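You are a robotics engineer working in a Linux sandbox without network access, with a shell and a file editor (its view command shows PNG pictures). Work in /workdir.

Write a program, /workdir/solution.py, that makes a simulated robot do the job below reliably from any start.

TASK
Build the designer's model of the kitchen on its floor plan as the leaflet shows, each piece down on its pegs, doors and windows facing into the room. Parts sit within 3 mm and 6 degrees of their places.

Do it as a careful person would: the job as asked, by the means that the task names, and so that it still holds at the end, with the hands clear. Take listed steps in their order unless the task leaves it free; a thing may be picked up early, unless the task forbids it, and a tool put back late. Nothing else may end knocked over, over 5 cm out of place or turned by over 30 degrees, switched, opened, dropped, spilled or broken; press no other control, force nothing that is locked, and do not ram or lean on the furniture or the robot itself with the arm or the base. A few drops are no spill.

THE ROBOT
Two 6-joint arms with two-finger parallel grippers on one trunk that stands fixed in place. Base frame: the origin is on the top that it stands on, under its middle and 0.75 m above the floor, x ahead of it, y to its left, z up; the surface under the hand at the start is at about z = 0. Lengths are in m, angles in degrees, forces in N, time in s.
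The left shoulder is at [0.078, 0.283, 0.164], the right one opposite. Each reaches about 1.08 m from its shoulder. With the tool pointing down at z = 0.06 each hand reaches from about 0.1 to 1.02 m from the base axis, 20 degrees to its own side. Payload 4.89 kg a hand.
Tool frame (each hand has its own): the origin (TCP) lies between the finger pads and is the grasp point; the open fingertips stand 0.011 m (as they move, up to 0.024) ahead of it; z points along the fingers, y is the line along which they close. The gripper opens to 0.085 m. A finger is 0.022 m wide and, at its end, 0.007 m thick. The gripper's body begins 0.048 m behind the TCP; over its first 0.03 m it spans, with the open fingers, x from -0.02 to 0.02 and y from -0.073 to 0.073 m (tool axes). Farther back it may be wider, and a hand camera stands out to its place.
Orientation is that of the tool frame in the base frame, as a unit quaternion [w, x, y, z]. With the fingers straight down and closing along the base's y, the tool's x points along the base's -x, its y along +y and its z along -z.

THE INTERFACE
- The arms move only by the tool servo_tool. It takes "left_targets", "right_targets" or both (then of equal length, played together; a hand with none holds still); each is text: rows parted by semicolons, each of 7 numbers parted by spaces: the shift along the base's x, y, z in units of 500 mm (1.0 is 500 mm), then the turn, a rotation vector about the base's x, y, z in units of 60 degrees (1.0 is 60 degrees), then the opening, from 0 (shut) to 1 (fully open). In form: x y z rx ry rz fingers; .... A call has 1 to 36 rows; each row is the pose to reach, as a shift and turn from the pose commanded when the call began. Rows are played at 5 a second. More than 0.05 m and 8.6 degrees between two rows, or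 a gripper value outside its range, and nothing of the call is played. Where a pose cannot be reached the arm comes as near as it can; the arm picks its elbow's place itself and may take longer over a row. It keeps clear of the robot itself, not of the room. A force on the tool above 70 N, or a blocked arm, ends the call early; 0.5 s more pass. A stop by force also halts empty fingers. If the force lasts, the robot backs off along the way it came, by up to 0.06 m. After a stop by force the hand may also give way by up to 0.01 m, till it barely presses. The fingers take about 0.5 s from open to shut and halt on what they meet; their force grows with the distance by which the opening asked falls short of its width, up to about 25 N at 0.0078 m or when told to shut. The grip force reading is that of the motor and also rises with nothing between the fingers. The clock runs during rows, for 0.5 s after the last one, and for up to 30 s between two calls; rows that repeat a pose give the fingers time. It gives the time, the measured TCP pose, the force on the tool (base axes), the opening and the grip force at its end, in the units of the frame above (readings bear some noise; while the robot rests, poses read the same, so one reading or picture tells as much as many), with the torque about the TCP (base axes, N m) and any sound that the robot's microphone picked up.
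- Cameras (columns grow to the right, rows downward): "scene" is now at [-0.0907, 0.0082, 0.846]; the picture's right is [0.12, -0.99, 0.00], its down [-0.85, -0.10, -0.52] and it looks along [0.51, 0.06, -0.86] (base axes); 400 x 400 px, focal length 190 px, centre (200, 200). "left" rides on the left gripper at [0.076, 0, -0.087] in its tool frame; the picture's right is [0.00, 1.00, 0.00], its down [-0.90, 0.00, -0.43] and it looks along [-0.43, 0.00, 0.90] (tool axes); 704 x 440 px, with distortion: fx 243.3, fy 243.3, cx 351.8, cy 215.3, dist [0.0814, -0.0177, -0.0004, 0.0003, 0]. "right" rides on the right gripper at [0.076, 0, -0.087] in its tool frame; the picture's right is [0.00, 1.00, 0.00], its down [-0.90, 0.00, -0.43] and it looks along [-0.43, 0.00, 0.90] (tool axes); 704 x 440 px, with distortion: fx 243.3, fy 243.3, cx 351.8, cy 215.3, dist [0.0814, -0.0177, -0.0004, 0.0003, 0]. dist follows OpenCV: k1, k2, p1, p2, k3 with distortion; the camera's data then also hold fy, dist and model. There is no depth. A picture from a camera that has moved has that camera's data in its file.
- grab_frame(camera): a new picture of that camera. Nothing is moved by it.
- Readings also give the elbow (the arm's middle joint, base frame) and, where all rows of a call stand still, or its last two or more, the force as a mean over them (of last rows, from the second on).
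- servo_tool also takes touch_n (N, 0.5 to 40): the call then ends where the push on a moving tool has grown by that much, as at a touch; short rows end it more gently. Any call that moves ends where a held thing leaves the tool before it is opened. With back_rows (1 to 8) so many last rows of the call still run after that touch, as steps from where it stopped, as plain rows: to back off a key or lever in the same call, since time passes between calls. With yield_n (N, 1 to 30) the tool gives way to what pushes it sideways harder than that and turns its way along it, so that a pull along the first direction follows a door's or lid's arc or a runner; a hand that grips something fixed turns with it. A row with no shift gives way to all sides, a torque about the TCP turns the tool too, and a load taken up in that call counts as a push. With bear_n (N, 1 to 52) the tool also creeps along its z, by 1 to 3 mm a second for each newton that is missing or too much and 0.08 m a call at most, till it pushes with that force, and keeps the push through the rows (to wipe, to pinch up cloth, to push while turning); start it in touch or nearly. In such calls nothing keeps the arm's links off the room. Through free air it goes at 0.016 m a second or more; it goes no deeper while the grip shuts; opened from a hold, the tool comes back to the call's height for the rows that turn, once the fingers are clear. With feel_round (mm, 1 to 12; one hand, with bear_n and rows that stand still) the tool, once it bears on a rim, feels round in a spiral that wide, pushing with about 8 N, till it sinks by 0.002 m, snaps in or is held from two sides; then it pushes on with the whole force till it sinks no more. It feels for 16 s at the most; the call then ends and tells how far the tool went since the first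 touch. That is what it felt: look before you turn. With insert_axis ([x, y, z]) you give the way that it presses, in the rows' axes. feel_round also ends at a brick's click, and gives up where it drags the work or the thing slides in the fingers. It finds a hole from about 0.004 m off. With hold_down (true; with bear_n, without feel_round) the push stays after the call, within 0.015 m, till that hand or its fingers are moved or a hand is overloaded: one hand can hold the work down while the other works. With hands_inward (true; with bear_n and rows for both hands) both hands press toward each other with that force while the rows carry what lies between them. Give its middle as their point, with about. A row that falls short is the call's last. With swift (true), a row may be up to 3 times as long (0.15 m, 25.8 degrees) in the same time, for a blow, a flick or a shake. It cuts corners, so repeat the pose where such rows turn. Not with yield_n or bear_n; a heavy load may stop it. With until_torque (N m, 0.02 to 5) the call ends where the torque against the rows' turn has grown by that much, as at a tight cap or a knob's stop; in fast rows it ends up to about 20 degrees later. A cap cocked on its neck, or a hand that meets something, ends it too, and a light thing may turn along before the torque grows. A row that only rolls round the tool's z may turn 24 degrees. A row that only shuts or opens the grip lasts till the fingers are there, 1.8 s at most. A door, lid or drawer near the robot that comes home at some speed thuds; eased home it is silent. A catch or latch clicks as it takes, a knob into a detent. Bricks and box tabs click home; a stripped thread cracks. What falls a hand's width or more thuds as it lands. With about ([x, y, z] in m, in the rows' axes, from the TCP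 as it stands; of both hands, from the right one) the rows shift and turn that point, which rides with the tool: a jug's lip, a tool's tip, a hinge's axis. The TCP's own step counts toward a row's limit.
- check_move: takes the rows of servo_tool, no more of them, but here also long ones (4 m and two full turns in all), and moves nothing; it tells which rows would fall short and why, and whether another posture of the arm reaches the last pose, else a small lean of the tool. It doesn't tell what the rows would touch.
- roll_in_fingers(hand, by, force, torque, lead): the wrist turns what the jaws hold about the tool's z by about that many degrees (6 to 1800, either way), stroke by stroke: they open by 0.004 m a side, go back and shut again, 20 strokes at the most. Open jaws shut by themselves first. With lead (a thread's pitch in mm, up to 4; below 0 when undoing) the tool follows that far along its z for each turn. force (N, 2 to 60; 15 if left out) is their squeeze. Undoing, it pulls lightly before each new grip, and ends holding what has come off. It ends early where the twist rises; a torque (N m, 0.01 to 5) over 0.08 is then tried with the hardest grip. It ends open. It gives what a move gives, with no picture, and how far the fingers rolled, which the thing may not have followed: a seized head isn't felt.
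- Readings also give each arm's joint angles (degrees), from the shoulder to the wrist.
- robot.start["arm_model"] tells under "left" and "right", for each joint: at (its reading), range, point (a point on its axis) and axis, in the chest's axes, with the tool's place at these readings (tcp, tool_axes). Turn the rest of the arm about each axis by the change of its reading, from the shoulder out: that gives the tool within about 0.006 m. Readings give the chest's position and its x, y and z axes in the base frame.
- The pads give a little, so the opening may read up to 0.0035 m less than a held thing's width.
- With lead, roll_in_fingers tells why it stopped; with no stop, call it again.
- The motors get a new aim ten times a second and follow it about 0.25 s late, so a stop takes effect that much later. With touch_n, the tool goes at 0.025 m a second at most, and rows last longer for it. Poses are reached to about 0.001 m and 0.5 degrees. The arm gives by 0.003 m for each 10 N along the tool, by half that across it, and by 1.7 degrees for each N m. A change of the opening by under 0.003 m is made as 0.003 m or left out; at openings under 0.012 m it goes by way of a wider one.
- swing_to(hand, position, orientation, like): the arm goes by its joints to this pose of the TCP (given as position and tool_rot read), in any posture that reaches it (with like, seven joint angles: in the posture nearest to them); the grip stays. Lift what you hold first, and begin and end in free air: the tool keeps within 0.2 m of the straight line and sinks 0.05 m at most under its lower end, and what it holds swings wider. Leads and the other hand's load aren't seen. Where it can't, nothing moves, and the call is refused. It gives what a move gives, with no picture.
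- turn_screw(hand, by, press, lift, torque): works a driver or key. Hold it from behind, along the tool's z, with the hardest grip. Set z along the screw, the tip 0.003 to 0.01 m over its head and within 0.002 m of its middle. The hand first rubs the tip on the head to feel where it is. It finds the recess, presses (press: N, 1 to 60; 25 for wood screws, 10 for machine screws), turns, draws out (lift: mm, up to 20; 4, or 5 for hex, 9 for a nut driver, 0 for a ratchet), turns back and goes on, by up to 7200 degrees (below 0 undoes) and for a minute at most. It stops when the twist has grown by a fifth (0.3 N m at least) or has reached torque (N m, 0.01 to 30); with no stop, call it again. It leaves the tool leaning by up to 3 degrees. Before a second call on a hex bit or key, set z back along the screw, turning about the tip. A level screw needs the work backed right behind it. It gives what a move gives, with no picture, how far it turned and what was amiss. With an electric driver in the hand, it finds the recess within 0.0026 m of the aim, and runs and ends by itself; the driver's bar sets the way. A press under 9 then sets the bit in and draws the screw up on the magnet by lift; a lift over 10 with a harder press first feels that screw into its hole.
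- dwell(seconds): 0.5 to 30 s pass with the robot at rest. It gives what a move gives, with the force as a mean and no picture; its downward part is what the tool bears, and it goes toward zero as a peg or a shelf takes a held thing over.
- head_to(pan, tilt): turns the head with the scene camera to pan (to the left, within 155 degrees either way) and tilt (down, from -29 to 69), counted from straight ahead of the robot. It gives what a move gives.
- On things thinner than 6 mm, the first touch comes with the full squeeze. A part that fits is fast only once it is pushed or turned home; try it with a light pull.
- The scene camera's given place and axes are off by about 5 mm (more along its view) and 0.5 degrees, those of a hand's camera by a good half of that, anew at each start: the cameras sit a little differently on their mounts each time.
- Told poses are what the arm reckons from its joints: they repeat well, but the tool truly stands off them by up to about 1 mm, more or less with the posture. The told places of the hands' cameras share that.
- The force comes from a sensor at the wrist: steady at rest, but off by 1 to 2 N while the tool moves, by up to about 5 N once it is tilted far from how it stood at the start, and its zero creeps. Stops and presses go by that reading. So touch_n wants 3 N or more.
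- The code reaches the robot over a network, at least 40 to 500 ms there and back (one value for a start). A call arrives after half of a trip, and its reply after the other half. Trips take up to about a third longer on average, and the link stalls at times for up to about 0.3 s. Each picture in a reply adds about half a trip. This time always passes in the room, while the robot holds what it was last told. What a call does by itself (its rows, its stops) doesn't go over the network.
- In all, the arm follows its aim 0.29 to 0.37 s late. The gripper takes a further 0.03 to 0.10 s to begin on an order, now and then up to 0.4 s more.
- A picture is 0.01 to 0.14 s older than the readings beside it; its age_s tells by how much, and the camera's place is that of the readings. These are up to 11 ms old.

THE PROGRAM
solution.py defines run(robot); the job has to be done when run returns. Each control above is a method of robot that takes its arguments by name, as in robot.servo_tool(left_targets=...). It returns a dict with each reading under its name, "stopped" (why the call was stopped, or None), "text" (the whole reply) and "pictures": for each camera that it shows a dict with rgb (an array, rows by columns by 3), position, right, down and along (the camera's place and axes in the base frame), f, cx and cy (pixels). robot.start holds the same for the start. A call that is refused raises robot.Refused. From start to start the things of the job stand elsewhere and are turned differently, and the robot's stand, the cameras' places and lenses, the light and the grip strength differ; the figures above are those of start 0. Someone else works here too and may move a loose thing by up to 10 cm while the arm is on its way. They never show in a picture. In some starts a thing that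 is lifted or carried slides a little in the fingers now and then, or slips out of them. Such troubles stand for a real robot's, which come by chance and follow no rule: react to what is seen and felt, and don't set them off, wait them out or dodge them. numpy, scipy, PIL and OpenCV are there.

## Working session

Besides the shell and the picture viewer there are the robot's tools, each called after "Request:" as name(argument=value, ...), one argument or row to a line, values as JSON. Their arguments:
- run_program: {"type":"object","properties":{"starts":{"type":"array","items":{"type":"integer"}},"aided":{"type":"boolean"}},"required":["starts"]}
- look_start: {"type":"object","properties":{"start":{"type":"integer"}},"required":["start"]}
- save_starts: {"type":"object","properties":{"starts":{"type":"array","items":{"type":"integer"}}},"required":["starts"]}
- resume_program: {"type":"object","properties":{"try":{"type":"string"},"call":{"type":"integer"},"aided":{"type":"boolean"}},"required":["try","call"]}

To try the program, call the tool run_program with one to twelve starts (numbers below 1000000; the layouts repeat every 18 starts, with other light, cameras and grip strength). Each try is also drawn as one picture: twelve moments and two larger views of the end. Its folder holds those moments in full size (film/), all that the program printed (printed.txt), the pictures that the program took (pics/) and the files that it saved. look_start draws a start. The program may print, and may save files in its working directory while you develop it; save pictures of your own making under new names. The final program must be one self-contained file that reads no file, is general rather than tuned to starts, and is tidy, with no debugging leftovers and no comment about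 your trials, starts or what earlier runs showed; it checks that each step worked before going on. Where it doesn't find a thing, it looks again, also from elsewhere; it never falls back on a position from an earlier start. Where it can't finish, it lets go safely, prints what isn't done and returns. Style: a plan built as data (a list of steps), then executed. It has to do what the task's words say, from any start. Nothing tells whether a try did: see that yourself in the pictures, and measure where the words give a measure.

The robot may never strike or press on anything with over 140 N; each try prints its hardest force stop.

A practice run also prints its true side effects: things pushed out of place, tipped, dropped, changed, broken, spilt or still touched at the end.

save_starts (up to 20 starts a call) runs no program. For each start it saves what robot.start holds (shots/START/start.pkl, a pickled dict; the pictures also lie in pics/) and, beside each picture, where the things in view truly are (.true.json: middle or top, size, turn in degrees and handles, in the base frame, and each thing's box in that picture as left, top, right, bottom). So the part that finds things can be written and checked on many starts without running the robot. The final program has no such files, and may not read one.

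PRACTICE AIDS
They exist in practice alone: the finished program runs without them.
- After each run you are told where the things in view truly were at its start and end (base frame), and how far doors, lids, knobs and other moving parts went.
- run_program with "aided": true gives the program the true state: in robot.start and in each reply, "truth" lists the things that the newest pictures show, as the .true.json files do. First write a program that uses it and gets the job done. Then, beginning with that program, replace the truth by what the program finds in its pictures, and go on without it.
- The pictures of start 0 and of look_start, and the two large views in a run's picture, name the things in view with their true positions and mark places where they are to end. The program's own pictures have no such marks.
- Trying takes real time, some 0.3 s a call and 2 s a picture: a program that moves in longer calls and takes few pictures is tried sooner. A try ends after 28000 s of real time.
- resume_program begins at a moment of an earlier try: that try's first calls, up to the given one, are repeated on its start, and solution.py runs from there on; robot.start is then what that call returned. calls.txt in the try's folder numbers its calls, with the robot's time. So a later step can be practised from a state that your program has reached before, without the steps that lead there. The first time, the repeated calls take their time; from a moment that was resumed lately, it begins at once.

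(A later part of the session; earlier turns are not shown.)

```bash
cd /workdir/dev && ls -la && cat build.sh dv.py && wc -l m_*.py && cat m_base.py m_solid.py m_body.py
```

```text
total 160372
drwxr-xr-x 2 agent agent      4096 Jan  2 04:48 .
drwxr-xr-x 7 agent agent      4096 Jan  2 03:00 ..
-rw-r--r-- 1 agent agent     18050 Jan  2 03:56 P0.pkl
-rwxr-xr-x 1 agent agent       314 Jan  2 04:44 build.sh
-rw-r--r-- 1 agent agent     12212 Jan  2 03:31 cal.pkl
-rw-r--r-- 1 agent agent    101399 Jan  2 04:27 cand0.pkl
-rw-r--r-- 1 agent agent    101399 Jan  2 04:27 cand1.pkl
-rw-r--r-- 1 agent agent    101399 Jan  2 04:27 cand10.pkl
-rw-r--r-- 1 agent agent    101399 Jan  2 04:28 cand11.pkl
-rw-r--r-- 1 agent agent    101399 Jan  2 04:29 cand12.pkl
-rw-r--r-- 1 agent agent    101399 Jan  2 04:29 cand13.pkl
-rw-r--r-- 1 agent agent    101399 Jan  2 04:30 cand14.pkl
-rw-r--r-- 1 agent agent    101399 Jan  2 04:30 cand15.pkl
-rw-r--r-- 1 agent agent    101399 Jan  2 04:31 cand16.pkl
-rw-r--r-- 1 agent agent    101399 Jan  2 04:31 cand17.pkl
-rw-r--r-- 1 agent agent    101399 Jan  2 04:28 cand2.pkl
-rw-r--r-- 1 agent agent    101399 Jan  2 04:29 cand3.pkl
-rw-r--r-- 1 agent agent    101399 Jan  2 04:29 cand4.pkl
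-rw-r--r-- 1 agent agent    101399 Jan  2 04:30 cand5.pkl
-rw-r--r-- 1 agent agent    101399 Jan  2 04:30 cand6.pkl
-rw-r--r-- 1 agent agent    101399 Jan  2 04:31 cand7.pkl
-rw-r--r-- 1 agent agent    101399 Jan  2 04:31 cand8.pkl
-rw-r--r-- 1 agent agent    101399 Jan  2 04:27 cand9.pkl
-rw-r--r-- 1 agent agent      1469 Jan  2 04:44 dv.py
-rw-r--r-- 1 agent agent       595 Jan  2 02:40 ex1.py
-rw-r--r-- 1 agent agent      1037 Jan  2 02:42 ex2.py
-rw-r--r-- 1 agent agent      1240 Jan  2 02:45 ex3.py
-rw-r--r-- 1 agent agent 162005806 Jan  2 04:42 faces.pkl
-rw-r--r-- 1 agent agent      3621 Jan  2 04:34 found0.pkl
-rw-r--r-- 1 agent agent      3621 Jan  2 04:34 found1.pkl
-rw-r--r-- 1 agent agent      3621 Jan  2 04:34 found10.pkl
-rw-r--r-- 1 agent agent      3443 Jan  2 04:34 found11.pkl
-rw-r--r-- 1 agent agent      3621 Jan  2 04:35 found12.pkl
-rw-r--r-- 1 agent agent      3621 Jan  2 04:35 found13.pkl
-rw-r--r-- 1 agent agent      3444 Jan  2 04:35 found14.pkl
-rw-r--r-- 1 agent agent      3621 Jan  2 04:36 found15.pkl
-rw-r--r-- 1 agent agent      3445 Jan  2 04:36 found16.pkl
-rw-r--r-- 1 agent agent      3621 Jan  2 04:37 found17.pkl
-rw-r--r-- 1 agent agent      3457 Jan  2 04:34 found2.pkl
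-rw-r--r-- 1 agent agent      3621 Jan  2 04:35 found3.pkl
-rw-r--r-- 1 agent agent      3621 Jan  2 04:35 found4.pkl
-rw-r--r-- 1 agent agent      3457 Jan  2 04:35 found5.pkl
-rw-r--r-- 1 agent agent      3621 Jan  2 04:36 found6.pkl
-rw-r--r-- 1 agent agent      3621 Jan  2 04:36 found7.pkl
-rw-r--r-- 1 agent agent      3621 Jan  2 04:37 found8.pkl
-rw-r--r-- 1 agent agent      3621 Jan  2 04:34 found9.pkl
-rw-r--r-- 1 agent agent      4922 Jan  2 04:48 m_arm.py
-rw-r--r-- 1 agent agent      1589 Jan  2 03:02 m_base.py
-rw-r--r-- 1 agent agent      4720 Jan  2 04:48 m_body.py
-rw-r--r-- 1 agent agent      4467 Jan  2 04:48 m_detect.py
-rw-r--r-- 1 agent agent      5525 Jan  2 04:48 m_face.py
-rw-r--r-- 1 agent agent      2972 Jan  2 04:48 m_floor.py
-rw-r--r-- 1 agent agent      6186 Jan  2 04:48 m_grip.py
-rw-r--r-- 1 agent agent      6404 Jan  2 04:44 m_kit.py
-rw-r--r-- 1 agent agent      5755 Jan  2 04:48 m_plan.py
-rw-r--r-- 1 agent agent      4130 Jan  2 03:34 m_solid.py
-rw-r--r-- 1 agent agent     14536 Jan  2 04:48 m_view.py
-rw-r--r-- 1 agent agent      1834 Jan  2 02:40 mlib.py
-rw-r--r-- 1 agent agent       866 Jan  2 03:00 t1.py
-rw-r--r-- 1 agent agent       845 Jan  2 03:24 t10.py
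-rw-r--r-- 1 agent agent       925 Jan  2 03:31 t11.py
-rw-r--r-- 1 agent agent       457 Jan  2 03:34 t12.py
-rw-r--r-- 1 agent agent      1072 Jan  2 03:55 t13.py
-rw-r--r-- 1 agent agent       965 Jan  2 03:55 t14.py
-rw-r--r-- 1 agent agent       906 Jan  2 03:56 t15.py
-rw-r--r-- 1 agent agent      1824 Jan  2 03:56 t16.py
-rw-r--r-- 1 agent agent      2410 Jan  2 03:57 t17.py
-rw-r--r-- 1 agent agent      1277 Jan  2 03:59 t18.py
-rw-r--r-- 1 agent agent       394 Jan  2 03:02 t2.py
-rw-r--r-- 1 agent agent      1073 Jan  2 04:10 t20.py
-rw-r--r-- 1 agent agent       588 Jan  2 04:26 t21.py
-rw-r--r-- 1 agent agent      1140 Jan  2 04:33 t22.py
-rw-r--r-- 1 agent agent       928 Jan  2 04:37 t23.py
-rw-r--r-- 1 agent agent      3028 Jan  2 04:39 t24.py
-rw-r--r-- 1 agent agent       798 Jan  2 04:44 t25.py
-rw-r--r-- 1 agent agent      1378 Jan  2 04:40 t26.py
-rw-r--r-- 1 agent agent       896 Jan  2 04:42 t27.py
-rw-r--r-- 1 agent agent      1018 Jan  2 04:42 t28.py
-rw-r--r-- 1 agent agent       783 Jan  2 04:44 t29.py
-rw-r--r-- 1 agent agent      2366 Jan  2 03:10 t3.py
-rw-r--r-- 1 agent agent       496 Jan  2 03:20 t4.py
-rw-r--r-- 1 agent agent      1258 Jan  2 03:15 t5.py
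-rw-r--r-- 1 agent agent      1480 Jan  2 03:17 t6.py
-rw-r--r-- 1 agent agent       364 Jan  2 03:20 t7.py
-rw-r--r-- 1 agent agent       647 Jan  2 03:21 t8.py
-rw-r--r-- 1 agent agent      1126 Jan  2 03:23 t9.py
-rw-r--r-- 1 agent agent      1607 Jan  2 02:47 util.py
-rw-r--r-- 1 agent agent      3231 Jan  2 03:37 x_close.py
-rw-r--r-- 1 agent agent       920 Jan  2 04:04 x_known.py
-rw-r--r-- 1 agent agent      2558 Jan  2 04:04 x_peg.py
-rw-r--r-- 1 agent agent      2470 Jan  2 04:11 x_peg2.py
-rw-r--r-- 1 agent agent      3164 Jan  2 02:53 x_survey.py
#!/bin/bash
# usage: build.sh [extra files]; concatenates the modules into solution.py
cd /workdir/dev
cat $(for m in base solid body view kit floor face detect arm plan grip work; do [ -f m_$m.py ] && echo m_$m.py; done) "$@" > ../solution.py
python -c "import ast;ast.parse(open('/workdir/solution.py').read())"
import sys,pickle,glob,time,os
sys.path.insert(0,'/workdir/dev')
from util import sheet,gam,Image
MODS=[m for m in ['base','solid','body','view','kit','floor','face','detect','arm','plan','grip','work'] if os.path.exists(f'/workdir/dev/m_{m}.py')]
exec(compile(''.join(open(f'/workdir/dev/m_{m}.py').read() for m in MODS),'sol','exec'),globals())
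SH={'left':np.array([0.06,0.42,0.164]),'right':np.array([0.06,-0.42,0.164])}
def tool_of(r,side):
    q=r[side+'_tool_rot']; return pose(r[side+'_position'],Rotation.from_quat([*q[1:],q[0]]).as_matrix())
def survey(s): return pickle.load(open(f'/workdir/runs/{"007" if s<9 else "008"}_start{s}/survey.pkl','rb'))
def mkview(x,mount=np.zeros(6)):
    r=x['r'];side=x['side'];other='left' if side=='right' else 'right'
    cov=[hand_at(tool_of(r,side),r[side+'_width'])[:-2].grown(0.001),hand_at(tool_of(r,other),r[other+'_width'])]+[posture_for(SH[k],tool_of(r,k)).links for k in SH]
    v=View(x['pic'],mount,cov); v.side=side; return v
def truth(o):
    d={}
    for x in o:
        for t in x['truth'] or []: d[(t['name'].replace('model ',''),tuple(t['centre']))]=t
    return d
def draw(v,pts,col=(255,0,0),im=None,sc=2):
    if im is None: im=cv2.resize(v.rgb.astype(np.uint8),None,fx=sc,fy=sc,interpolation=cv2.INTER_CUBIC)
    for p in v.project(pts): 
        q=np.round((p+0.5)*sc-0.5).astype(int)
        if 0<=q[0]<im.shape[1] and 0<=q[1]<im.shape[0]: im[q[1]:q[1]+1+(sc>2),q[0]:q[0]+1+(sc>2)]=col
    return im
  107 m_arm.py
   63 m_base.py
  106 m_body.py
  101 m_detect.py
  102 m_face.py
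   59 m_floor.py
  114 m_grip.py
  138 m_kit.py
   96 m_plan.py
   93 m_solid.py
  297 m_view.py
 1276 total
import functools
import itertools
from dataclasses import dataclass, field

import cv2
import numpy as np
from scipy import ndimage
from scipy.spatial.transform import Rotation

# ----------------------------------------------------------------------------
# Geometry.  A pose is a 4 x 4 matrix; lengths are in m and angles in degrees.
# ----------------------------------------------------------------------------

MM = 0.001
X, Y, Z = np.eye(3)


def turn(rotvec):
    return Rotation.from_rotvec(np.radians(rotvec)).as_matrix()


def rotvec_of(matrix):
    return np.degrees(Rotation.from_matrix(matrix[:3, :3]).as_rotvec())


def pose(position=(0, 0, 0), axes=np.eye(3)):
    result = np.eye(4)
    result[:3, :3], result[:3, 3] = axes, position
    return result


def flat_pose(x, y, z, yaw):
    return pose((x, y, z), turn(yaw * Z))


def inv(frame):
    return pose(-frame[:3, :3].T @ frame[:3, 3], frame[:3, :3].T)


def apply(frame, points):
    return np.asarray(points) @ frame[:3, :3].T + frame[:3, 3]


def shifted(frame, shift):
    return pose(frame[:3, 3] + shift, frame[:3, :3])


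def yaw_of(frame):
    return np.degrees(np.arctan2(frame[1, 0], frame[0, 0]))


def wrap(angle):
    return (angle + 180) % 360 - 180


def unit(vectors):
    return vectors / np.maximum(np.linalg.norm(vectors, axis=-1, keepdims=True), 1e-12)


def spaced(start, end, step):
    """Points from start to end, at most a step apart."""
    start, end = np.asarray(start, float), np.asarray(end, float)
    return np.linspace(start, end, int(np.ceil(np.linalg.norm(end - start) / step)) + 1)


class Boxes:
    """A set of turned boxes: their middles, axes and half sizes."""

    def __init__(self, middles=(), axes=(), halves=()):
        self.middles = np.reshape(middles, (-1, 3))
        self.axes = np.reshape(axes, (-1, 3, 3))
        self.halves = np.reshape(halves, (-1, 3))

    @classmethod
    def spanning(cls, *spans):
        """Boxes from (x0, x1, y0, y1, z0, z1), given in mm."""
        ends = np.reshape(spans, (-1, 3, 2)) * MM
        return cls(ends.mean(2), [np.eye(3)] * len(ends), np.ptp(ends, axis=2) / 2)

    def __len__(self):
        return len(self.middles)

    def __add__(self, other):
        return Boxes(*(np.concatenate([getattr(self, name), getattr(other, name)])
                       for name in ("middles", "axes", "halves")))

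    def __getitem__(self, index):
        return Boxes(self.middles[index], self.axes[index], self.halves[index])

    def at(self, frame):
        return Boxes(apply(frame, self.middles), frame[:3, :3] @ self.axes, self.halves)

    def grown(self, margin):
        return Boxes(self.middles, self.axes, self.halves + margin)

    def widened(self, margin):
        """The boxes grown sideways only."""
        return Boxes(self.middles, self.axes, self.halves + margin * np.sqrt(np.maximum(1 - self.axes[:, 2] ** 2, 0)))

    def corners(self):
        signs = np.array(list(itertools.product((-1, 1), repeat=3)))
        return self.middles[:, None] + (signs * self.halves[:, None]) @ self.axes.transpose(0, 2, 1)

    def distances(self, points):
        """Distance of each point from each box, as boxes by points."""
        local = (np.reshape(points, (1, -1, 3)) - self.middles[:, None]) @ self.axes
        return np.linalg.norm(np.maximum(np.abs(local) - self.halves[:, None], 0), axis=2)

    def hide(self, eye, points):
        """Which of the points lie behind or inside a box, as seen from the eye."""
        origin = (eye - self.middles)[:, None] @ self.axes
        ways = (points - eye) @ self.axes + 1e-12
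        near = (-np.sign(ways) * self.halves[:, None] - origin) / ways
        far = (np.sign(ways) * self.halves[:, None] - origin) / ways
        enter, leave = near.max(2), far.min(2)
        return ((enter < leave) & (enter < 1) & (leave > 0)).any(0)

    def gap(self, other, enough=0.05):
        """The least gap to the other boxes, below zero where they overlap."""
        if not len(self) or not len(other):
            return enough
        reach = np.linalg.norm(self.halves, axis=1)
        theirs, mine = np.nonzero(other.distances(self.middles) - reach < enough)
        if not len(mine):
            return enough
        first, second = self.axes[mine].transpose(0, 2, 1), other.axes[theirs].transpose(0, 2, 1)
        crossed = unit(np.cross(first[:, :, None], second[:, None]).reshape(-1, 9, 3))
        ways = np.concatenate([first, second, crossed], axis=1)
        apart = np.abs(ways @ (other.middles[theirs] - self.middles[mine])[:, :, None])
        apart -= np.abs(ways @ self.axes[mine]) @ self.halves[mine][:, :, None]
        apart -= np.abs(ways @ other.axes[theirs]) @ other.halves[theirs][:, :, None]
        apart[np.linalg.norm(ways, axis=2) < 0.5] = -np.inf
        return min(enough, apart.max(axis=1).min())


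@dataclass
class Balls:
    """A set of balls, which stands for the round links of an arm."""
    middles: np.ndarray
    radii: np.ndarray

    def __add__(self, other):
        return Balls(np.vstack([self.middles, other.middles]), np.r_[self.radii, other.radii])

    def gap(self, other):
        if isinstance(other, Boxes):
            return (other.distances(self.middles) - self.radii).min(initial=1.0)
        apart = np.linalg.norm(self.middles[:, None] - other.middles, axis=2)
        return (apart - self.radii[:, None] - other.radii).min()

    def hide(self, eye, points):
        ways, offsets = unit(points - eye), self.middles - eye
        along = ways @ offsets.T
        aside = (offsets ** 2).sum(1) - along ** 2
        before = along < np.linalg.norm(points - eye, axis=1)[:, None]
        return ((aside < self.radii ** 2) & (along > 0) & before).any(1)


# ----------------------------------------------------------------------------
# The robot's shape
# ----------------------------------------------------------------------------

DOWN = np.diag([-1.0, 1.0, -1.0])
FULL_OPENING = 0.085
WRIST_BEHIND_TCP, WRIST_ASIDE, WRIST_LINK = 0.242, 0.134, 0.1
UPPER_ARM, FOREARM = 0.425, 0.392
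CAMERA_AT = np.array([0.076, 0, -0.087])
HEAD_POST = Boxes.spanning((-160, 35, -45, 45, 0, 60), (-160, -15, -35, 35, 0, 900))


def tool_pose(position, yaw, lean=(0, 0, 0)):
    """The tool pointing down, turned by yaw and then leaned by a rotation vector."""
    return pose(position, turn(lean) @ turn(yaw * Z) @ DOWN)


def fingertip_reach(width):
    """How far the fingertips stand ahead of the TCP at an opening."""
    return np.sqrt(0.0571 ** 2 - (0.0376 - (FULL_OPENING - width) / 2) ** 2) - 0.0323


@functools.lru_cache(maxsize=None)
def hand_boxes(width_mm):
    """The gripper in the tool frame: the two pads first, the camera and its stalk last."""
    half, tip = width_mm / 2, fingertip_reach(width_mm * MM) / MM
    knee = (59, -62 - 0.58 * half)
    bars = [((half + 3.5, tip - 34.5), (half + 3.5, tip - 3.5), 7, 22),
            ((half + 10, tip - 40), (half + 10, tip - 9), 6, 15),
            ((half + 8, tip - 43), (half + 24.5, tip - 52), 13, 28),
            ((half + 7.5, tip - 44), (12.7, -79), 12, 39),
            ((half + 24.5, tip - 52), knee, 13, 28),
            (knee, (30, -86), 14, 20)]
    boxes = Boxes()
    for start, end, thickness, breadth in bars:
        for side in (1, -1):
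            ends = np.array([(0, side * y, z) for y, z in (start, end)]) * MM
            way = unit(ends[1] - ends[0])
            size = breadth * MM, thickness * MM, np.linalg.norm(ends[1] - ends[0]) + thickness * MM
            boxes += Boxes(ends.mean(0), np.column_stack([X, np.cross(way, X), way]), np.divide(size, 2))
    return boxes + Boxes.spanning((-15, 15, -22, 22, -104, -49), (-15, 15, -42, 42, -104, -66),
                                  (-38, 38, -38, 38, -160, -102), (-58, -37, -17, 17, -123, -82),
                                  (37, 66, -4, 4, -126, -104), (62, 97, -12, 12, -118, -81))


def hand_at(tool, width):
    return hand_boxes(round(width / MM)).at(tool)


@dataclass
class Posture:
    """How an arm stands for a tool pose: its plane's heading, its wrist's turn and its links."""
    heading: float
    twist: float
    foot: Balls
    upper: Balls
    fore: Balls
    wrist: Balls

    @property
    def links(self):
        return self.foot + self.upper + self.fore + self.wrist


def tubes(*parts):
    """Balls along tubes, each given by its two ends and its radius."""
    chains = [spaced(start, end, 0.5 * radius) for start, end, radius in parts]
    return Balls(np.vstack(chains), np.repeat([part[2] for part in parts], [len(chain) for chain in chains]))


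def posture_for(shoulder, tool):
    """The elbow-up posture that reaches a tool pose, or None."""
    inward = -np.sign(shoulder[1])
    along = tool[:3, 2]
    wrist = tool[:3, 3] - WRIST_BEHIND_TCP * along
    offset = wrist - shoulder
    radius = np.hypot(*offset[:2])
    if radius < WRIST_ASIDE + 0.01:
        return None
    heading = np.arctan2(offset[1], offset[0]) - inward * np.arcsin(WRIST_ASIDE / radius)
    ahead = np.array([np.cos(heading), np.sin(heading), 0])
    across = np.cross(Z, ahead)
    aside = inward * across
    hinge = unit(np.cross(along, across))
    twist = np.degrees(np.arctan2(np.cross(hinge, tool[:3, 0]) @ along, -hinge @ tool[:3, 0]))
    fore_end = wrist - WRIST_LINK * hinge - WRIST_ASIDE * aside
    chord = fore_end - shoulder
    length = np.linalg.norm(chord)
    if not 0.13 < length < UPPER_ARM + FOREARM - 0.01:
        return None
    part = (length ** 2 + UPPER_ARM ** 2 - FOREARM ** 2) / (2 * length)
    elbow = (shoulder + part * unit(chord)
             + np.sqrt(UPPER_ARM ** 2 - part ** 2) * np.cross(unit(chord), across))
    foot = tubes((shoulder * [1, 1, -0.2], shoulder * [1, 1, -0.15], 0.082),
                 (shoulder * [1, 1, 0.2], shoulder + 0.02 * Z, 0.062))
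    upper = tubes((shoulder, shoulder + 0.165 * aside, 0.062),
                  (shoulder + 0.138 * aside, elbow + 0.138 * aside, 0.055),
                  (elbow + 0.165 * aside, elbow + 0.01 * aside, 0.062))
    fore_part = elbow + 0.64 * (fore_end - elbow)
    outer = tubes((fore_part, fore_end, 0.043),
                  (fore_end - 0.02 * aside, fore_end + WRIST_ASIDE * aside, 0.043),
                  (wrist - (WRIST_LINK + 0.03) * hinge, wrist, 0.043),
                  (wrist - 0.03 * along, wrist + 0.08 * along, 0.043))
    return Posture(np.degrees(heading), twist, foot, upper, tubes((elbow, fore_part, 0.043)), outer)
```

```bash
cd /workdir/dev && cat m_view.py m_kit.py
```

```text
# ----------------------------------------------------------------------------
# Pictures, and fitting the edges of a known shape to them
# ----------------------------------------------------------------------------

def nudged(frame, values):
    """A pose moved along and turned about its own axes: three shifts, three turns."""
    return frame @ pose(values[:3], turn(values[3:6]))


class View:
    """A picture with its camera's pose, and what of it the robot itself covers."""

    def __init__(self, picture, mount=np.zeros(6), covers=()):
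        self.rgb = picture["rgb"].astype(np.float32)
        self.focal = np.array([picture["f"], picture.get("fy", picture["f"])])
        self.centre = np.array([picture["cx"], picture["cy"]])
        self.lens = np.asarray(picture.get("dist", np.zeros(5)), float)
        axes = np.column_stack([picture["right"], picture["down"], picture["along"]])
        self.told = pose(picture["position"], Rotation.from_matrix(axes).as_matrix())
        self.camera = nudged(self.told, mount)
        self.free = self.uncovered(covers)

    @property
    def eye(self):
        return self.camera[:3, 3]

    def uncovered(self, covers, coarse=4):
        rows, columns = self.rgb.shape[:2]
        grid = np.mgrid[:rows:coarse, :columns:coarse][::-1].transpose(1, 2, 0) + (coarse - 1) / 2
        matrix = np.array([[self.focal[0], 0, self.centre[0]], [0, self.focal[1], self.centre[1]], Z])
        flat = cv2.undistortPoints(grid.reshape(-1, 1, 2), matrix, self.lens).reshape(-1, 2)
        far = apply(self.camera, unit(np.column_stack([flat, np.ones(len(flat))])))
        covered = np.zeros(len(far), bool)
        for solid in covers:
            covered |= solid.hide(self.eye, far)
        covered = ndimage.binary_dilation(covered.reshape(grid.shape[:2]))
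        free = ~np.kron(covered, np.ones((coarse, coarse), bool))[:rows, :columns]
        free[:3] = free[-3:] = free[:, :3] = free[:, -3:] = False
        return free

    def pixels(self, points):
        """Where points of the camera's own frame show; off the picture if they don't."""
        depth = points[..., 2]
        x, y = (points[..., i] / np.maximum(depth, 1e-6) for i in (0, 1))
        square = x * x + y * y
        shown = (depth > 0.01) & (square < 3.0)
        square = np.minimum(square, 3.0)
        k1, k2, p1, p2, k3 = self.lens
        bulge = 1 + square * (k1 + square * (k2 + square * k3))
        bent = np.stack([x * bulge + 2 * p1 * x * y + p2 * (square + 2 * x * x),
                         y * bulge + 2 * p2 * x * y + p1 * (square + 2 * y * y)], axis=-1)
        return np.where(shown[..., None], bent * self.focal + self.centre, -50.0)

    def project(self, points):
        return self.pixels(apply(inv(self.camera), points))

    def shows(self, pixels):
        rows, columns = self.free.shape
        return self.free[np.clip(pixels[..., 1] + 0.5, 0, rows - 1).astype(int),
                         np.clip(pixels[..., 0] + 0.5, 0, columns - 1).astype(int)]

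    def colours(self, pixels, how=cv2.INTER_CUBIC):
        maps = pixels.reshape(-1, pixels.shape[-2], 2).astype(np.float32)
        found = cv2.remap(self.rgb, maps, None, how, borderMode=cv2.BORDER_REPLICATE)
        return found.reshape(*pixels.shape[:-1], 3)

    def find_edges(self, pixels, normals, radius, rising):
        """Along each normal: the offset of the best edge within the radius, and its strength."""
        steps = np.arange(-radius - 3, radius + 3.01, 0.5)
        lines = pixels[:, None] + steps[:, None] * normals[:, None]
        sideways = (normals[:, ::-1] * [1, -1])[:, None]
        profile = sum(self.colours(lines + shift * sideways) for shift in (-1, 0, 1)) / 3
        slope = 2 * ndimage.gaussian_filter1d(profile, 1.3, axis=1, order=1)
        strength = np.where(rising[:, None], np.maximum(slope @ [0.2, 0.3, 0.5], 0), np.sqrt((slope ** 2).mean(2)))
        before, here, after = strength[:, 5:-7], strength[:, 6:-6], strength[:, 7:-5]
        offsets = steps[6:-6]
        peak = (here >= before) & (here > after)
        merit = peak * np.sqrt(here) * np.exp(-(offsets / radius) ** 2)
        best = np.arange(len(pixels)), merit.argmax(1)
        bend = np.minimum(before[best] - 2 * here[best] + after[best], -1e-6)
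        fine = 0.25 * (before[best] - after[best]) / bend
        return offsets[best[1]] + np.clip(fine, -0.25, 0.25), here[best] * peak[best]


# Sorts of edges: a body's; the rim of a bright, flat area; an inked line round such an area.  The last
# two run counter-clockwise, and a blurred picture shows an inked line a little to its bright side.
BODY, RIM, INK = range(3)
FAINT_EDGE, INK_SHIFT = 2.0, 0.6


@dataclass
class Outline:
    """Sample points on a shape's edges, with each edge's direction and sort, and the shape's solid."""
    points: np.ndarray
    ways: np.ndarray
    sorts: np.ndarray
    solid: Boxes = field(default_factory=Boxes)

    @classmethod
    def of(cls, edges, step, sort):
        points, ways = [], []
        for start, end in np.asarray(edges, float):
            length = np.linalg.norm(end - start)
            inset = min(1.5 * MM, 0.3 * length) * unit(end - start)
            samples = spaced(start + inset, end - inset, min(step, max(length / 6, 2 * MM)))
            points += list(samples)
            ways += [unit(end - start)] * len(samples)
        return cls(np.array(points), np.array(ways), np.full(len(points), sort))

    @classmethod
    def of_blocks(cls, blocks, solid):
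        """The outer edges of blocks that may adjoin each other."""
        edges = [(corners[i], corners[i | bit]) for corners in blocks.corners()
                 for bit in (4, 2, 1) for i in range(8) if not i & bit]
        whole = cls.of(edges, 3 * MM, BODY)
        first, second = np.roll(whole.ways, 1, axis=1), np.roll(whole.ways, 2, axis=1)
        filled = sum((solid.distances(whole.points + 0.6 * MM * (a * first + b * second)) == 0).any(0)
                     for a in (-1, 1) for b in (-1, 1))
        return cls(whole.points[filled == 1], whole.ways[filled == 1], whole.sorts[filled == 1], solid)

    @classmethod
    def of_drum(cls, radius, height):
        """The two rims of an upright cylinder."""
        spokes = np.array([turn(angle * Z) @ X for angle in range(0, 360, 12)])
        core = Boxes([height / 2 * Z] * 6, [turn(angle * Z) for angle in range(0, 90, 15)],
                     [(0.7 * radius, 0.7 * radius, height / 2)] * 6)
        return cls(np.vstack([radius * spokes, radius * spokes + height * Z]), np.tile(np.cross(Z, spokes), (2, 1)),
                   np.full(2 * len(spokes), BODY), core)

    def __add__(self, other):
        return Outline(np.vstack([self.points, other.points]), np.vstack([self.ways, other.ways]),
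                       np.r_[self.sorts, other.sorts], self.solid + other.solid)

    def at(self, frame):
        return Outline(apply(frame, self.points), self.ways @ frame[:3, :3].T, self.sorts, self.solid.at(frame))

    def only(self, chosen):
        return Outline(self.points[chosen], self.ways[chosen], self.sorts[chosen], self.solid)

    def seen(self, view, frame, others):
        """The samples that a view shows of the shape at a pose."""
        points = apply(frame, self.points)
        index = np.flatnonzero(view.shows(view.project(points)))
        blockers = self.solid.grown(-0.15 * MM).at(frame) + others
        return index[~blockers.hide(view.eye, points[index])]


@dataclass
class Match:
    """What one view says about an outline: for each sample, where the edge was found."""
    view: View
    index: np.ndarray
    normals: np.ndarray
    found: np.ndarray
    strength: np.ndarray
    misses: np.ndarray = None

    @property
    def hits(self):
        return (self.strength > FAINT_EDGE) & (np.abs(self.misses) < 1.0)


def match_edges(outline, view, frame, others, radius):
    index = outline.seen(view, frame, others)
    points = apply(frame, outline.points[index])
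    pixels = view.project(points)
    tangents = view.project(points + MM * outline.ways[index] @ frame[:3, :3].T) - pixels
    scale = MM * view.focal[0] / np.linalg.norm(points - view.eye, axis=1)
    keep = np.linalg.norm(tangents, axis=1) > 0.3 * scale
    index, pixels, normals = index[keep], pixels[keep], unit(tangents[keep])[:, ::-1] * [1, -1]
    if len(index) < 3:
        return None
    offsets, strength = view.find_edges(pixels, normals, radius, outline.sorts[index] != BODY)
    return Match(view, index, normals, pixels + offsets[:, None] * normals, strength, -offsets)


def fit_outline(outline, views, frame_for, doubts, radii, others=Boxes()):
    """Adjust values, which start at zero, till the outline lies on the pictures' edges.

    frame_for(values, view) is the shape's pose as that view sees it; doubts tell how far each
    value may well be off; radii are the search widths, in pixels, of the successive rounds.
    Returns the values, their covariance and the last round's matches.
    """
    doubts = np.r_[doubts, 0.3]
    values, steps = np.zeros(len(doubts)), np.diag(doubts * 1e-3)
    stiffness, matches = np.diag(doubts ** -2), []
    inked = outline.sorts == INK

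    def misses_at(trial):
        return np.concatenate([
            ((m.view.project(apply(frame_for(trial[:-1], m.view), outline.points[m.index])) - m.found)
             * m.normals).sum(1) + (INK_SHIFT + trial[-1]) * inked[m.index] for m in matches])

    for radius in radii:
        matches = [match_edges(outline, view, frame_for(values[:-1], view), others, radius)
                   for view in views]
        matches = [m for m in matches if m]
        if not matches:
            break
        misses = misses_at(values)
        slopes = np.column_stack([(misses_at(values + step) - misses) / step.sum() for step in steps])
        strength = np.concatenate([m.strength for m in matches])
        trust = np.clip((strength - FAINT_EDGE) / 6, 0, 1)
        change = np.zeros(len(doubts))
        for softness in np.array([0.5, 0.3, 0.2, 0.15, 0.15]) * radius + 0.15:
            weights = trust / (1 + ((misses + slopes @ change) / softness) ** 2) ** 2
            stiffness = slopes.T @ (weights[:, None] * slopes) + np.diag(doubts ** -2)
            change = -np.linalg.solve(stiffness, slopes.T @ (weights * misses) + values / doubts ** 2)
        values = values + change
        ends = np.cumsum([len(m.index) for m in matches])[:-1]
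        for m, part in zip(matches, np.split(misses + slopes @ change, ends)):
            m.misses = part
    return values[:-1], np.linalg.inv(stiffness)[:-1, :-1], matches


def share_hit(matches):
    """The share of the expected edge points that were found in place."""
    return np.concatenate([m.hits for m in matches]).mean() if matches else 0.0


@dataclass
class Fit:
    """A fitted pose, the covariance of its six values, the share of edge points hit and their number."""
    pose: np.ndarray
    covariance: np.ndarray
    share: float
    count: int


def fit_pose(outline, views, guess, doubts, radii, others=Boxes(), about=(0, 0, 0)):
    """Fit a shape's whole pose; the doubts are along and about its own axes, at a point of it."""
    def frame_for(values, _=None):
        return nudged(guess @ pose(about), values) @ pose(np.negative(about))

    values, covariance, matches = fit_outline(outline, views, frame_for, doubts, radii, others)
    return Fit(frame_for(values), covariance, share_hit(matches), sum(len(m.index) for m in matches))


def slid(frame, values):
    """A pose shifted on the table and turned about the vertical."""
    return pose(frame[:3, 3] + [values[0], values[1], 0], turn(values[2] * Z) @ frame[:3, :3])


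CELL = 2 * MM


def grid_over(x0, x1, y0, y1):
    """Points of a level plane: x runs with the columns and y with the rows."""
    return np.dstack(np.meshgrid(np.arange(x0, x1, CELL), np.arange(y0, y1, CELL))).astype(np.float32)


def edge_field(views, height, grid):
    """Edges at a height on which the views agree, as complex numbers at twice their normal's angle."""
    points = np.dstack([grid, np.full(grid.shape[:2], height, np.float32)])
    total, weight = np.zeros(grid.shape[:2], np.complex64), np.full(grid.shape[:2], 0.5, np.float32)
    for view in views:
        coarse = view.project(points[::4, ::4]).astype(np.float32)
        near = (np.linalg.norm(points[::4, ::4] - view.eye, axis=2) < 0.55) & view.shows(coarse)
        if not near.any():
            continue
        part = tuple(slice(4 * span.start, 4 * span.stop) for span in ndimage.find_objects(near.astype(int))[0])
        pixels = view.project(points[part])
        level = cv2.GaussianBlur(np.log(view.colours(pixels, cv2.INTER_LINEAR) + 12), (0, 0), 0.6)
        slope = cv2.Sobel(level, -1, 1, 0, scale=1 / 8) + 1j * cv2.Sobel(level, -1, 0, 1, scale=1 / 8)
        square = (slope ** 2).sum(2) / 3
        shown = cv2.erode(view.shows(pixels).astype(np.uint8), np.ones((5, 5)))
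        total[part] += shown * square / (cv2.dilate(np.abs(square), np.ones((3, 3))) + 0.04 ** 2)
        weight[part] += shown
    return total / weight


class Turned:
    """An edge field laid anew along a yaw, for scoring rectangles that are turned that way."""

    def __init__(self, edges, grid, yaw):
        rows, columns = edges.shape
        self.yaw, axes = yaw, turn(yaw * Z)[:2, :2]
        corners = np.array([(0, 0), (columns, 0), (0, rows), (columns, rows)]) @ axes
        first, size = corners.min(0), np.ptp(corners, axis=0).astype(int) + 1
        self.frame = flat_pose(*(grid[0, 0] + CELL * axes @ first), 0, yaw)
        across = (edges * np.exp(-2j * np.radians(yaw))).real.astype(np.float32)
        self.across = cv2.warpAffine(across, np.column_stack([axes, axes @ first]), tuple(size),
                                     flags=cv2.INTER_LINEAR | cv2.WARP_INVERSE_MAP)

    def sides(self, x0, x1, y0, y1):
        """For each cell as the origin: how well each side of a rectangle, in mm, lies on an edge."""
        x0, x1, y0, y1 = np.multiply((x0, x1, y0, y1), MM / CELL)
        along_y = cv2.blur(self.across, (1, int(y1 - y0 - 1) | 1))
        along_x = cv2.blur(-self.across, (int(x1 - x0 - 1) | 1, 1))
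        x, y = (x0 + x1) / 2, (y0 + y1) / 2
        return [cv2.warpAffine(image, np.array([(1, 0, -dx), (0, 1, -dy)]), image.shape[::-1])
                for image, dx, dy in ((along_y, x0, y), (along_y, x1, y), (along_x, x, y0), (along_x, x, y1))]

    def place(self, row, column):
        return self.frame @ pose((column * CELL, row * CELL, 0))


# ----------------------------------------------------------------------------
# The kit and the plan, in mm.  The floor plan's frame lies under the plate's middle, with x to the
# right and y to the back wall; a piece's frame lies under its middle and, once built, has those axes.
# ----------------------------------------------------------------------------

PLATE_SPAN, PLATE_TOP, PEG = (-178, 178, -131, 131), 20, 6
NEAR, RIGHT, LEFT = (0, -1, 0), (1, 0, 0), (-1, 0, 0)


def pair(x, y, about=(0, 0)):
    return (about[0] - x, about[1] - y), (about[0] + x, about[1] + y)


def peg_boxes(places, height):
    return Boxes.spanning(*[(x - 2, x + 2, y - 2, y + 2, height, height + PEG) for x, y in places])


def spots(columns, rows, width, height):
    """Marks of one size on a face, as seen from outside: to the right of its middle line, and up."""
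    return tuple((x, y, width, height) for x in columns for y in rows)


@dataclass(frozen=True, eq=False)
class Kind:
    """A kind of piece."""
    name: str
    size: tuple
    holes: tuple
    pegs: tuple = ()
    front: tuple = None      # the side with doors or windows
    marks: tuple = ()        # the dark knobs, seams and panes on that side
    parts: tuple = ()        # its blocks, if it is more than one plain block
    fittings: tuple = ()     # what else stands out from it
    lopsided: bool = False   # it has no front, but its pegs or blocks tell one end from the other
    speckled: bool = False
    round: bool = False
    racked: bool = False     # it comes standing on a peg strip

    def half(self):
        return np.multiply(self.size, MM / 2)

    def middle(self):
        return self.half * Z

    def hole_points(self):
        return np.array([(x, y, 0) for x, y in self.holes]) * MM

    def blocks(self):
        x, y, z = self.size
        return Boxes.spanning(*(self.parts or [(-x / 2, x / 2, -y / 2, y / 2, 0, z)]))

    def solid(self):
        return self.blocks + peg_boxes(self.pegs, self.size[2]) + Boxes.spanning(*self.fittings)

    def outline(self):
        if self.round:
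            return Outline.of_drum(self.half[0], (self.size[2] - 1) * MM)
        return Outline.of_blocks(self.blocks, self.solid)

    @property
    def free_turns(self):
        """The turns about its upright axis that leave it the same."""
        return range(0, 360, 30) if self.round else (0,) if self.front or self.lopsided else (0, 180)


CHEST = Kind("drawer chest", (79, 33, 50), pair(25, 0), pair(25, 0, (0, 7.5)), NEAR,
             spots((-19.7, 19.7), (12, 26.3, 40.6), 8, 2))
FRIDGE = Kind("fridge", (50, 42, 98), pair(14, 0), pair(14, 0), NEAR, ((-14, 60.5, 10, 16), (-4, 51, 1, 94)))
NICHE = Kind("beadboard niche", (79, 18, 27), pair(25, 0), pair(25, 0), NEAR,
             spots(range(-36, 37, 4), (13.5,), 0.5, 27))
CUPBOARD = Kind("fridge cupboard", (50, 42, 32), pair(14, 0), (), NEAR, spots((-4, 4), (5.7,), 2, 2) + ((0, 16, 0.3, 30),))
PANTRY = Kind("pantry", (27, 33, 125), pair(0, 8), ((0, 0),), NEAR, spots((0,), (43.5, 55.5), 2, 2))
CHINA = Kind("china cupboard", (79, 22, 47), pair(25, 0, (0, 2)), (), NEAR,
             spots((-29.6, -9.9, 9.9, 29.6), (23.5,), 13.5, 40))
CROWN = Kind("crown molding", (136, 33, 12), pair(54.5, 0))
KNEE_WALL = Kind("knee wall", (106, 20, 58), pair(35, 0), pair(35, 0))
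ISLAND_BASE = Kind("island base", (48, 118, 43), pair(0, 40), pair(0, 40), RIGHT,
                   spots((-38.7, 0, 38.7), (36.6,), 6.5, 2) + spots((-38.7, 0, 38.7), (27.5,), 2, 2))
SINK_UNIT = Kind("sink unit", (32, 133, 41), pair(0, 45), pair(0, 45), RIGHT,
                 spots((-49.8, -16.6, 16.6, 49.8), (34.8,), 6, 2) + spots((-49.8, -16.6, 16.6, 49.8), (25.7,), 2, 2))
BALUSTRADE = Kind("balustrade", (106, 12, 52), pair(35, 0), lopsided=True,
                  parts=((-39, 53, -6, 6, 43, 51.5), (-53, 53, -7, 7, 0, 9.5), (-53, -39, -7, 7, 9.5, 58)),
                  fittings=((-39, 52, -2, 2, 9.5, 43),))
ISLAND_TOP = Kind("island top", (55, 126, 10), pair(0, 40))
COUNTER = Kind("sink counter", (34, 135, 10), pair(0, 45), pair(0, 7, (-2, 48)), lopsided=True, speckled=True,
               fittings=((-15, -1, -2, 2, 10, 24),))
BIN = Kind("pedal bin", (16, 16, 23), ((0, 0),), round=True)
MICROWAVE = Kind("microwave", (20, 28, 17), pair(0, 7), (), RIGHT,
                 spots((-13.2, 6, 13.2), (8.5,), 1.6, 17) + spots((0,), (1, 16), 28, 2))
ARCH = Kind("arch", (116, 12, 140), pair(48, 0), racked=True,
            parts=((-58, 58, -6, 6, 113, 140), (-58, -38, -6, 6, 0, 113), (38, 58, -6, 6, 0, 113)),
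            fittings=((-38, 38, -5.5, 5.5, 100, 113),))
HUTCH_WALL = Kind("hutch wall", (224, 12, 140), pair(85, 0), racked=True)
PATIO_WALL = Kind("patio door wall", (12, 236, 125), pair(0, 90), (), LEFT, spots((-27, 27), (56.5,), 50, 99), racked=True)
WINDOW_WALL = Kind("window wall", (12, 236, 110), pair(0, 90), (), RIGHT, spots((-75.5, -45.5, -15.5), (80,), 26, 32),
                   racked=True)


@dataclass(frozen=True, eq=False)
class Step:
    """Put a piece of a kind down on its pegs, with its frame at a point of the floor plan's frame."""
    kind: Kind
    at: tuple

    @property
    def footprint(self):
        (x, y, _), (width, depth, _) = self.at, self.kind.size
        return x - width / 2, x + width / 2, y - depth / 2, y + depth / 2


PLAN = [
    # leaflet step 2
    Step(CHEST, (89.4, 95.3, 20)), Step(FRIDGE, (-6, 90.8, 20)),
    # leaflet step 3
    Step(NICHE, (89.4, 102.8, 70)), Step(CUPBOARD, (-6, 90.8, 118)),
    # leaflet step 4
    Step(PANTRY, (35, 95.3, 20)), Step(CHINA, (89.4, 100.8, 97)), Step(PANTRY, (143.9, 95.3, 20)),
    # leaflet step 5
    Step(CROWN, (89.4, 95.3, 145)),
    # leaflet step 6
    Step(KNEE_WALL, (104.6, -109, 20)), Step(ISLAND_BASE, (-32.8, -55.2, 20)), Step(SINK_UNIT, (-140.6, -51.2, 20)),
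    # leaflet step 7
    Step(BALUSTRADE, (104.6, -109, 78)), Step(ISLAND_TOP, (-32.8, -55.2, 63)), Step(COUNTER, (-140.6, -51.2, 61)),
    # leaflet step 8
    Step(BIN, (-139.8, 61.8, 20)), Step(MICROWAVE, (-142.6, -3.2, 71)),
    # leaflet step 9
    Step(ARCH, (-113.3, 119, 20)), Step(HUTCH_WALL, (59.3, 119, 20)),
    # leaflet step 10
    Step(PATIO_WALL, (165.1, -6, 20)), Step(WINDOW_WALL, (-165.1, -6, 20)),
]
```

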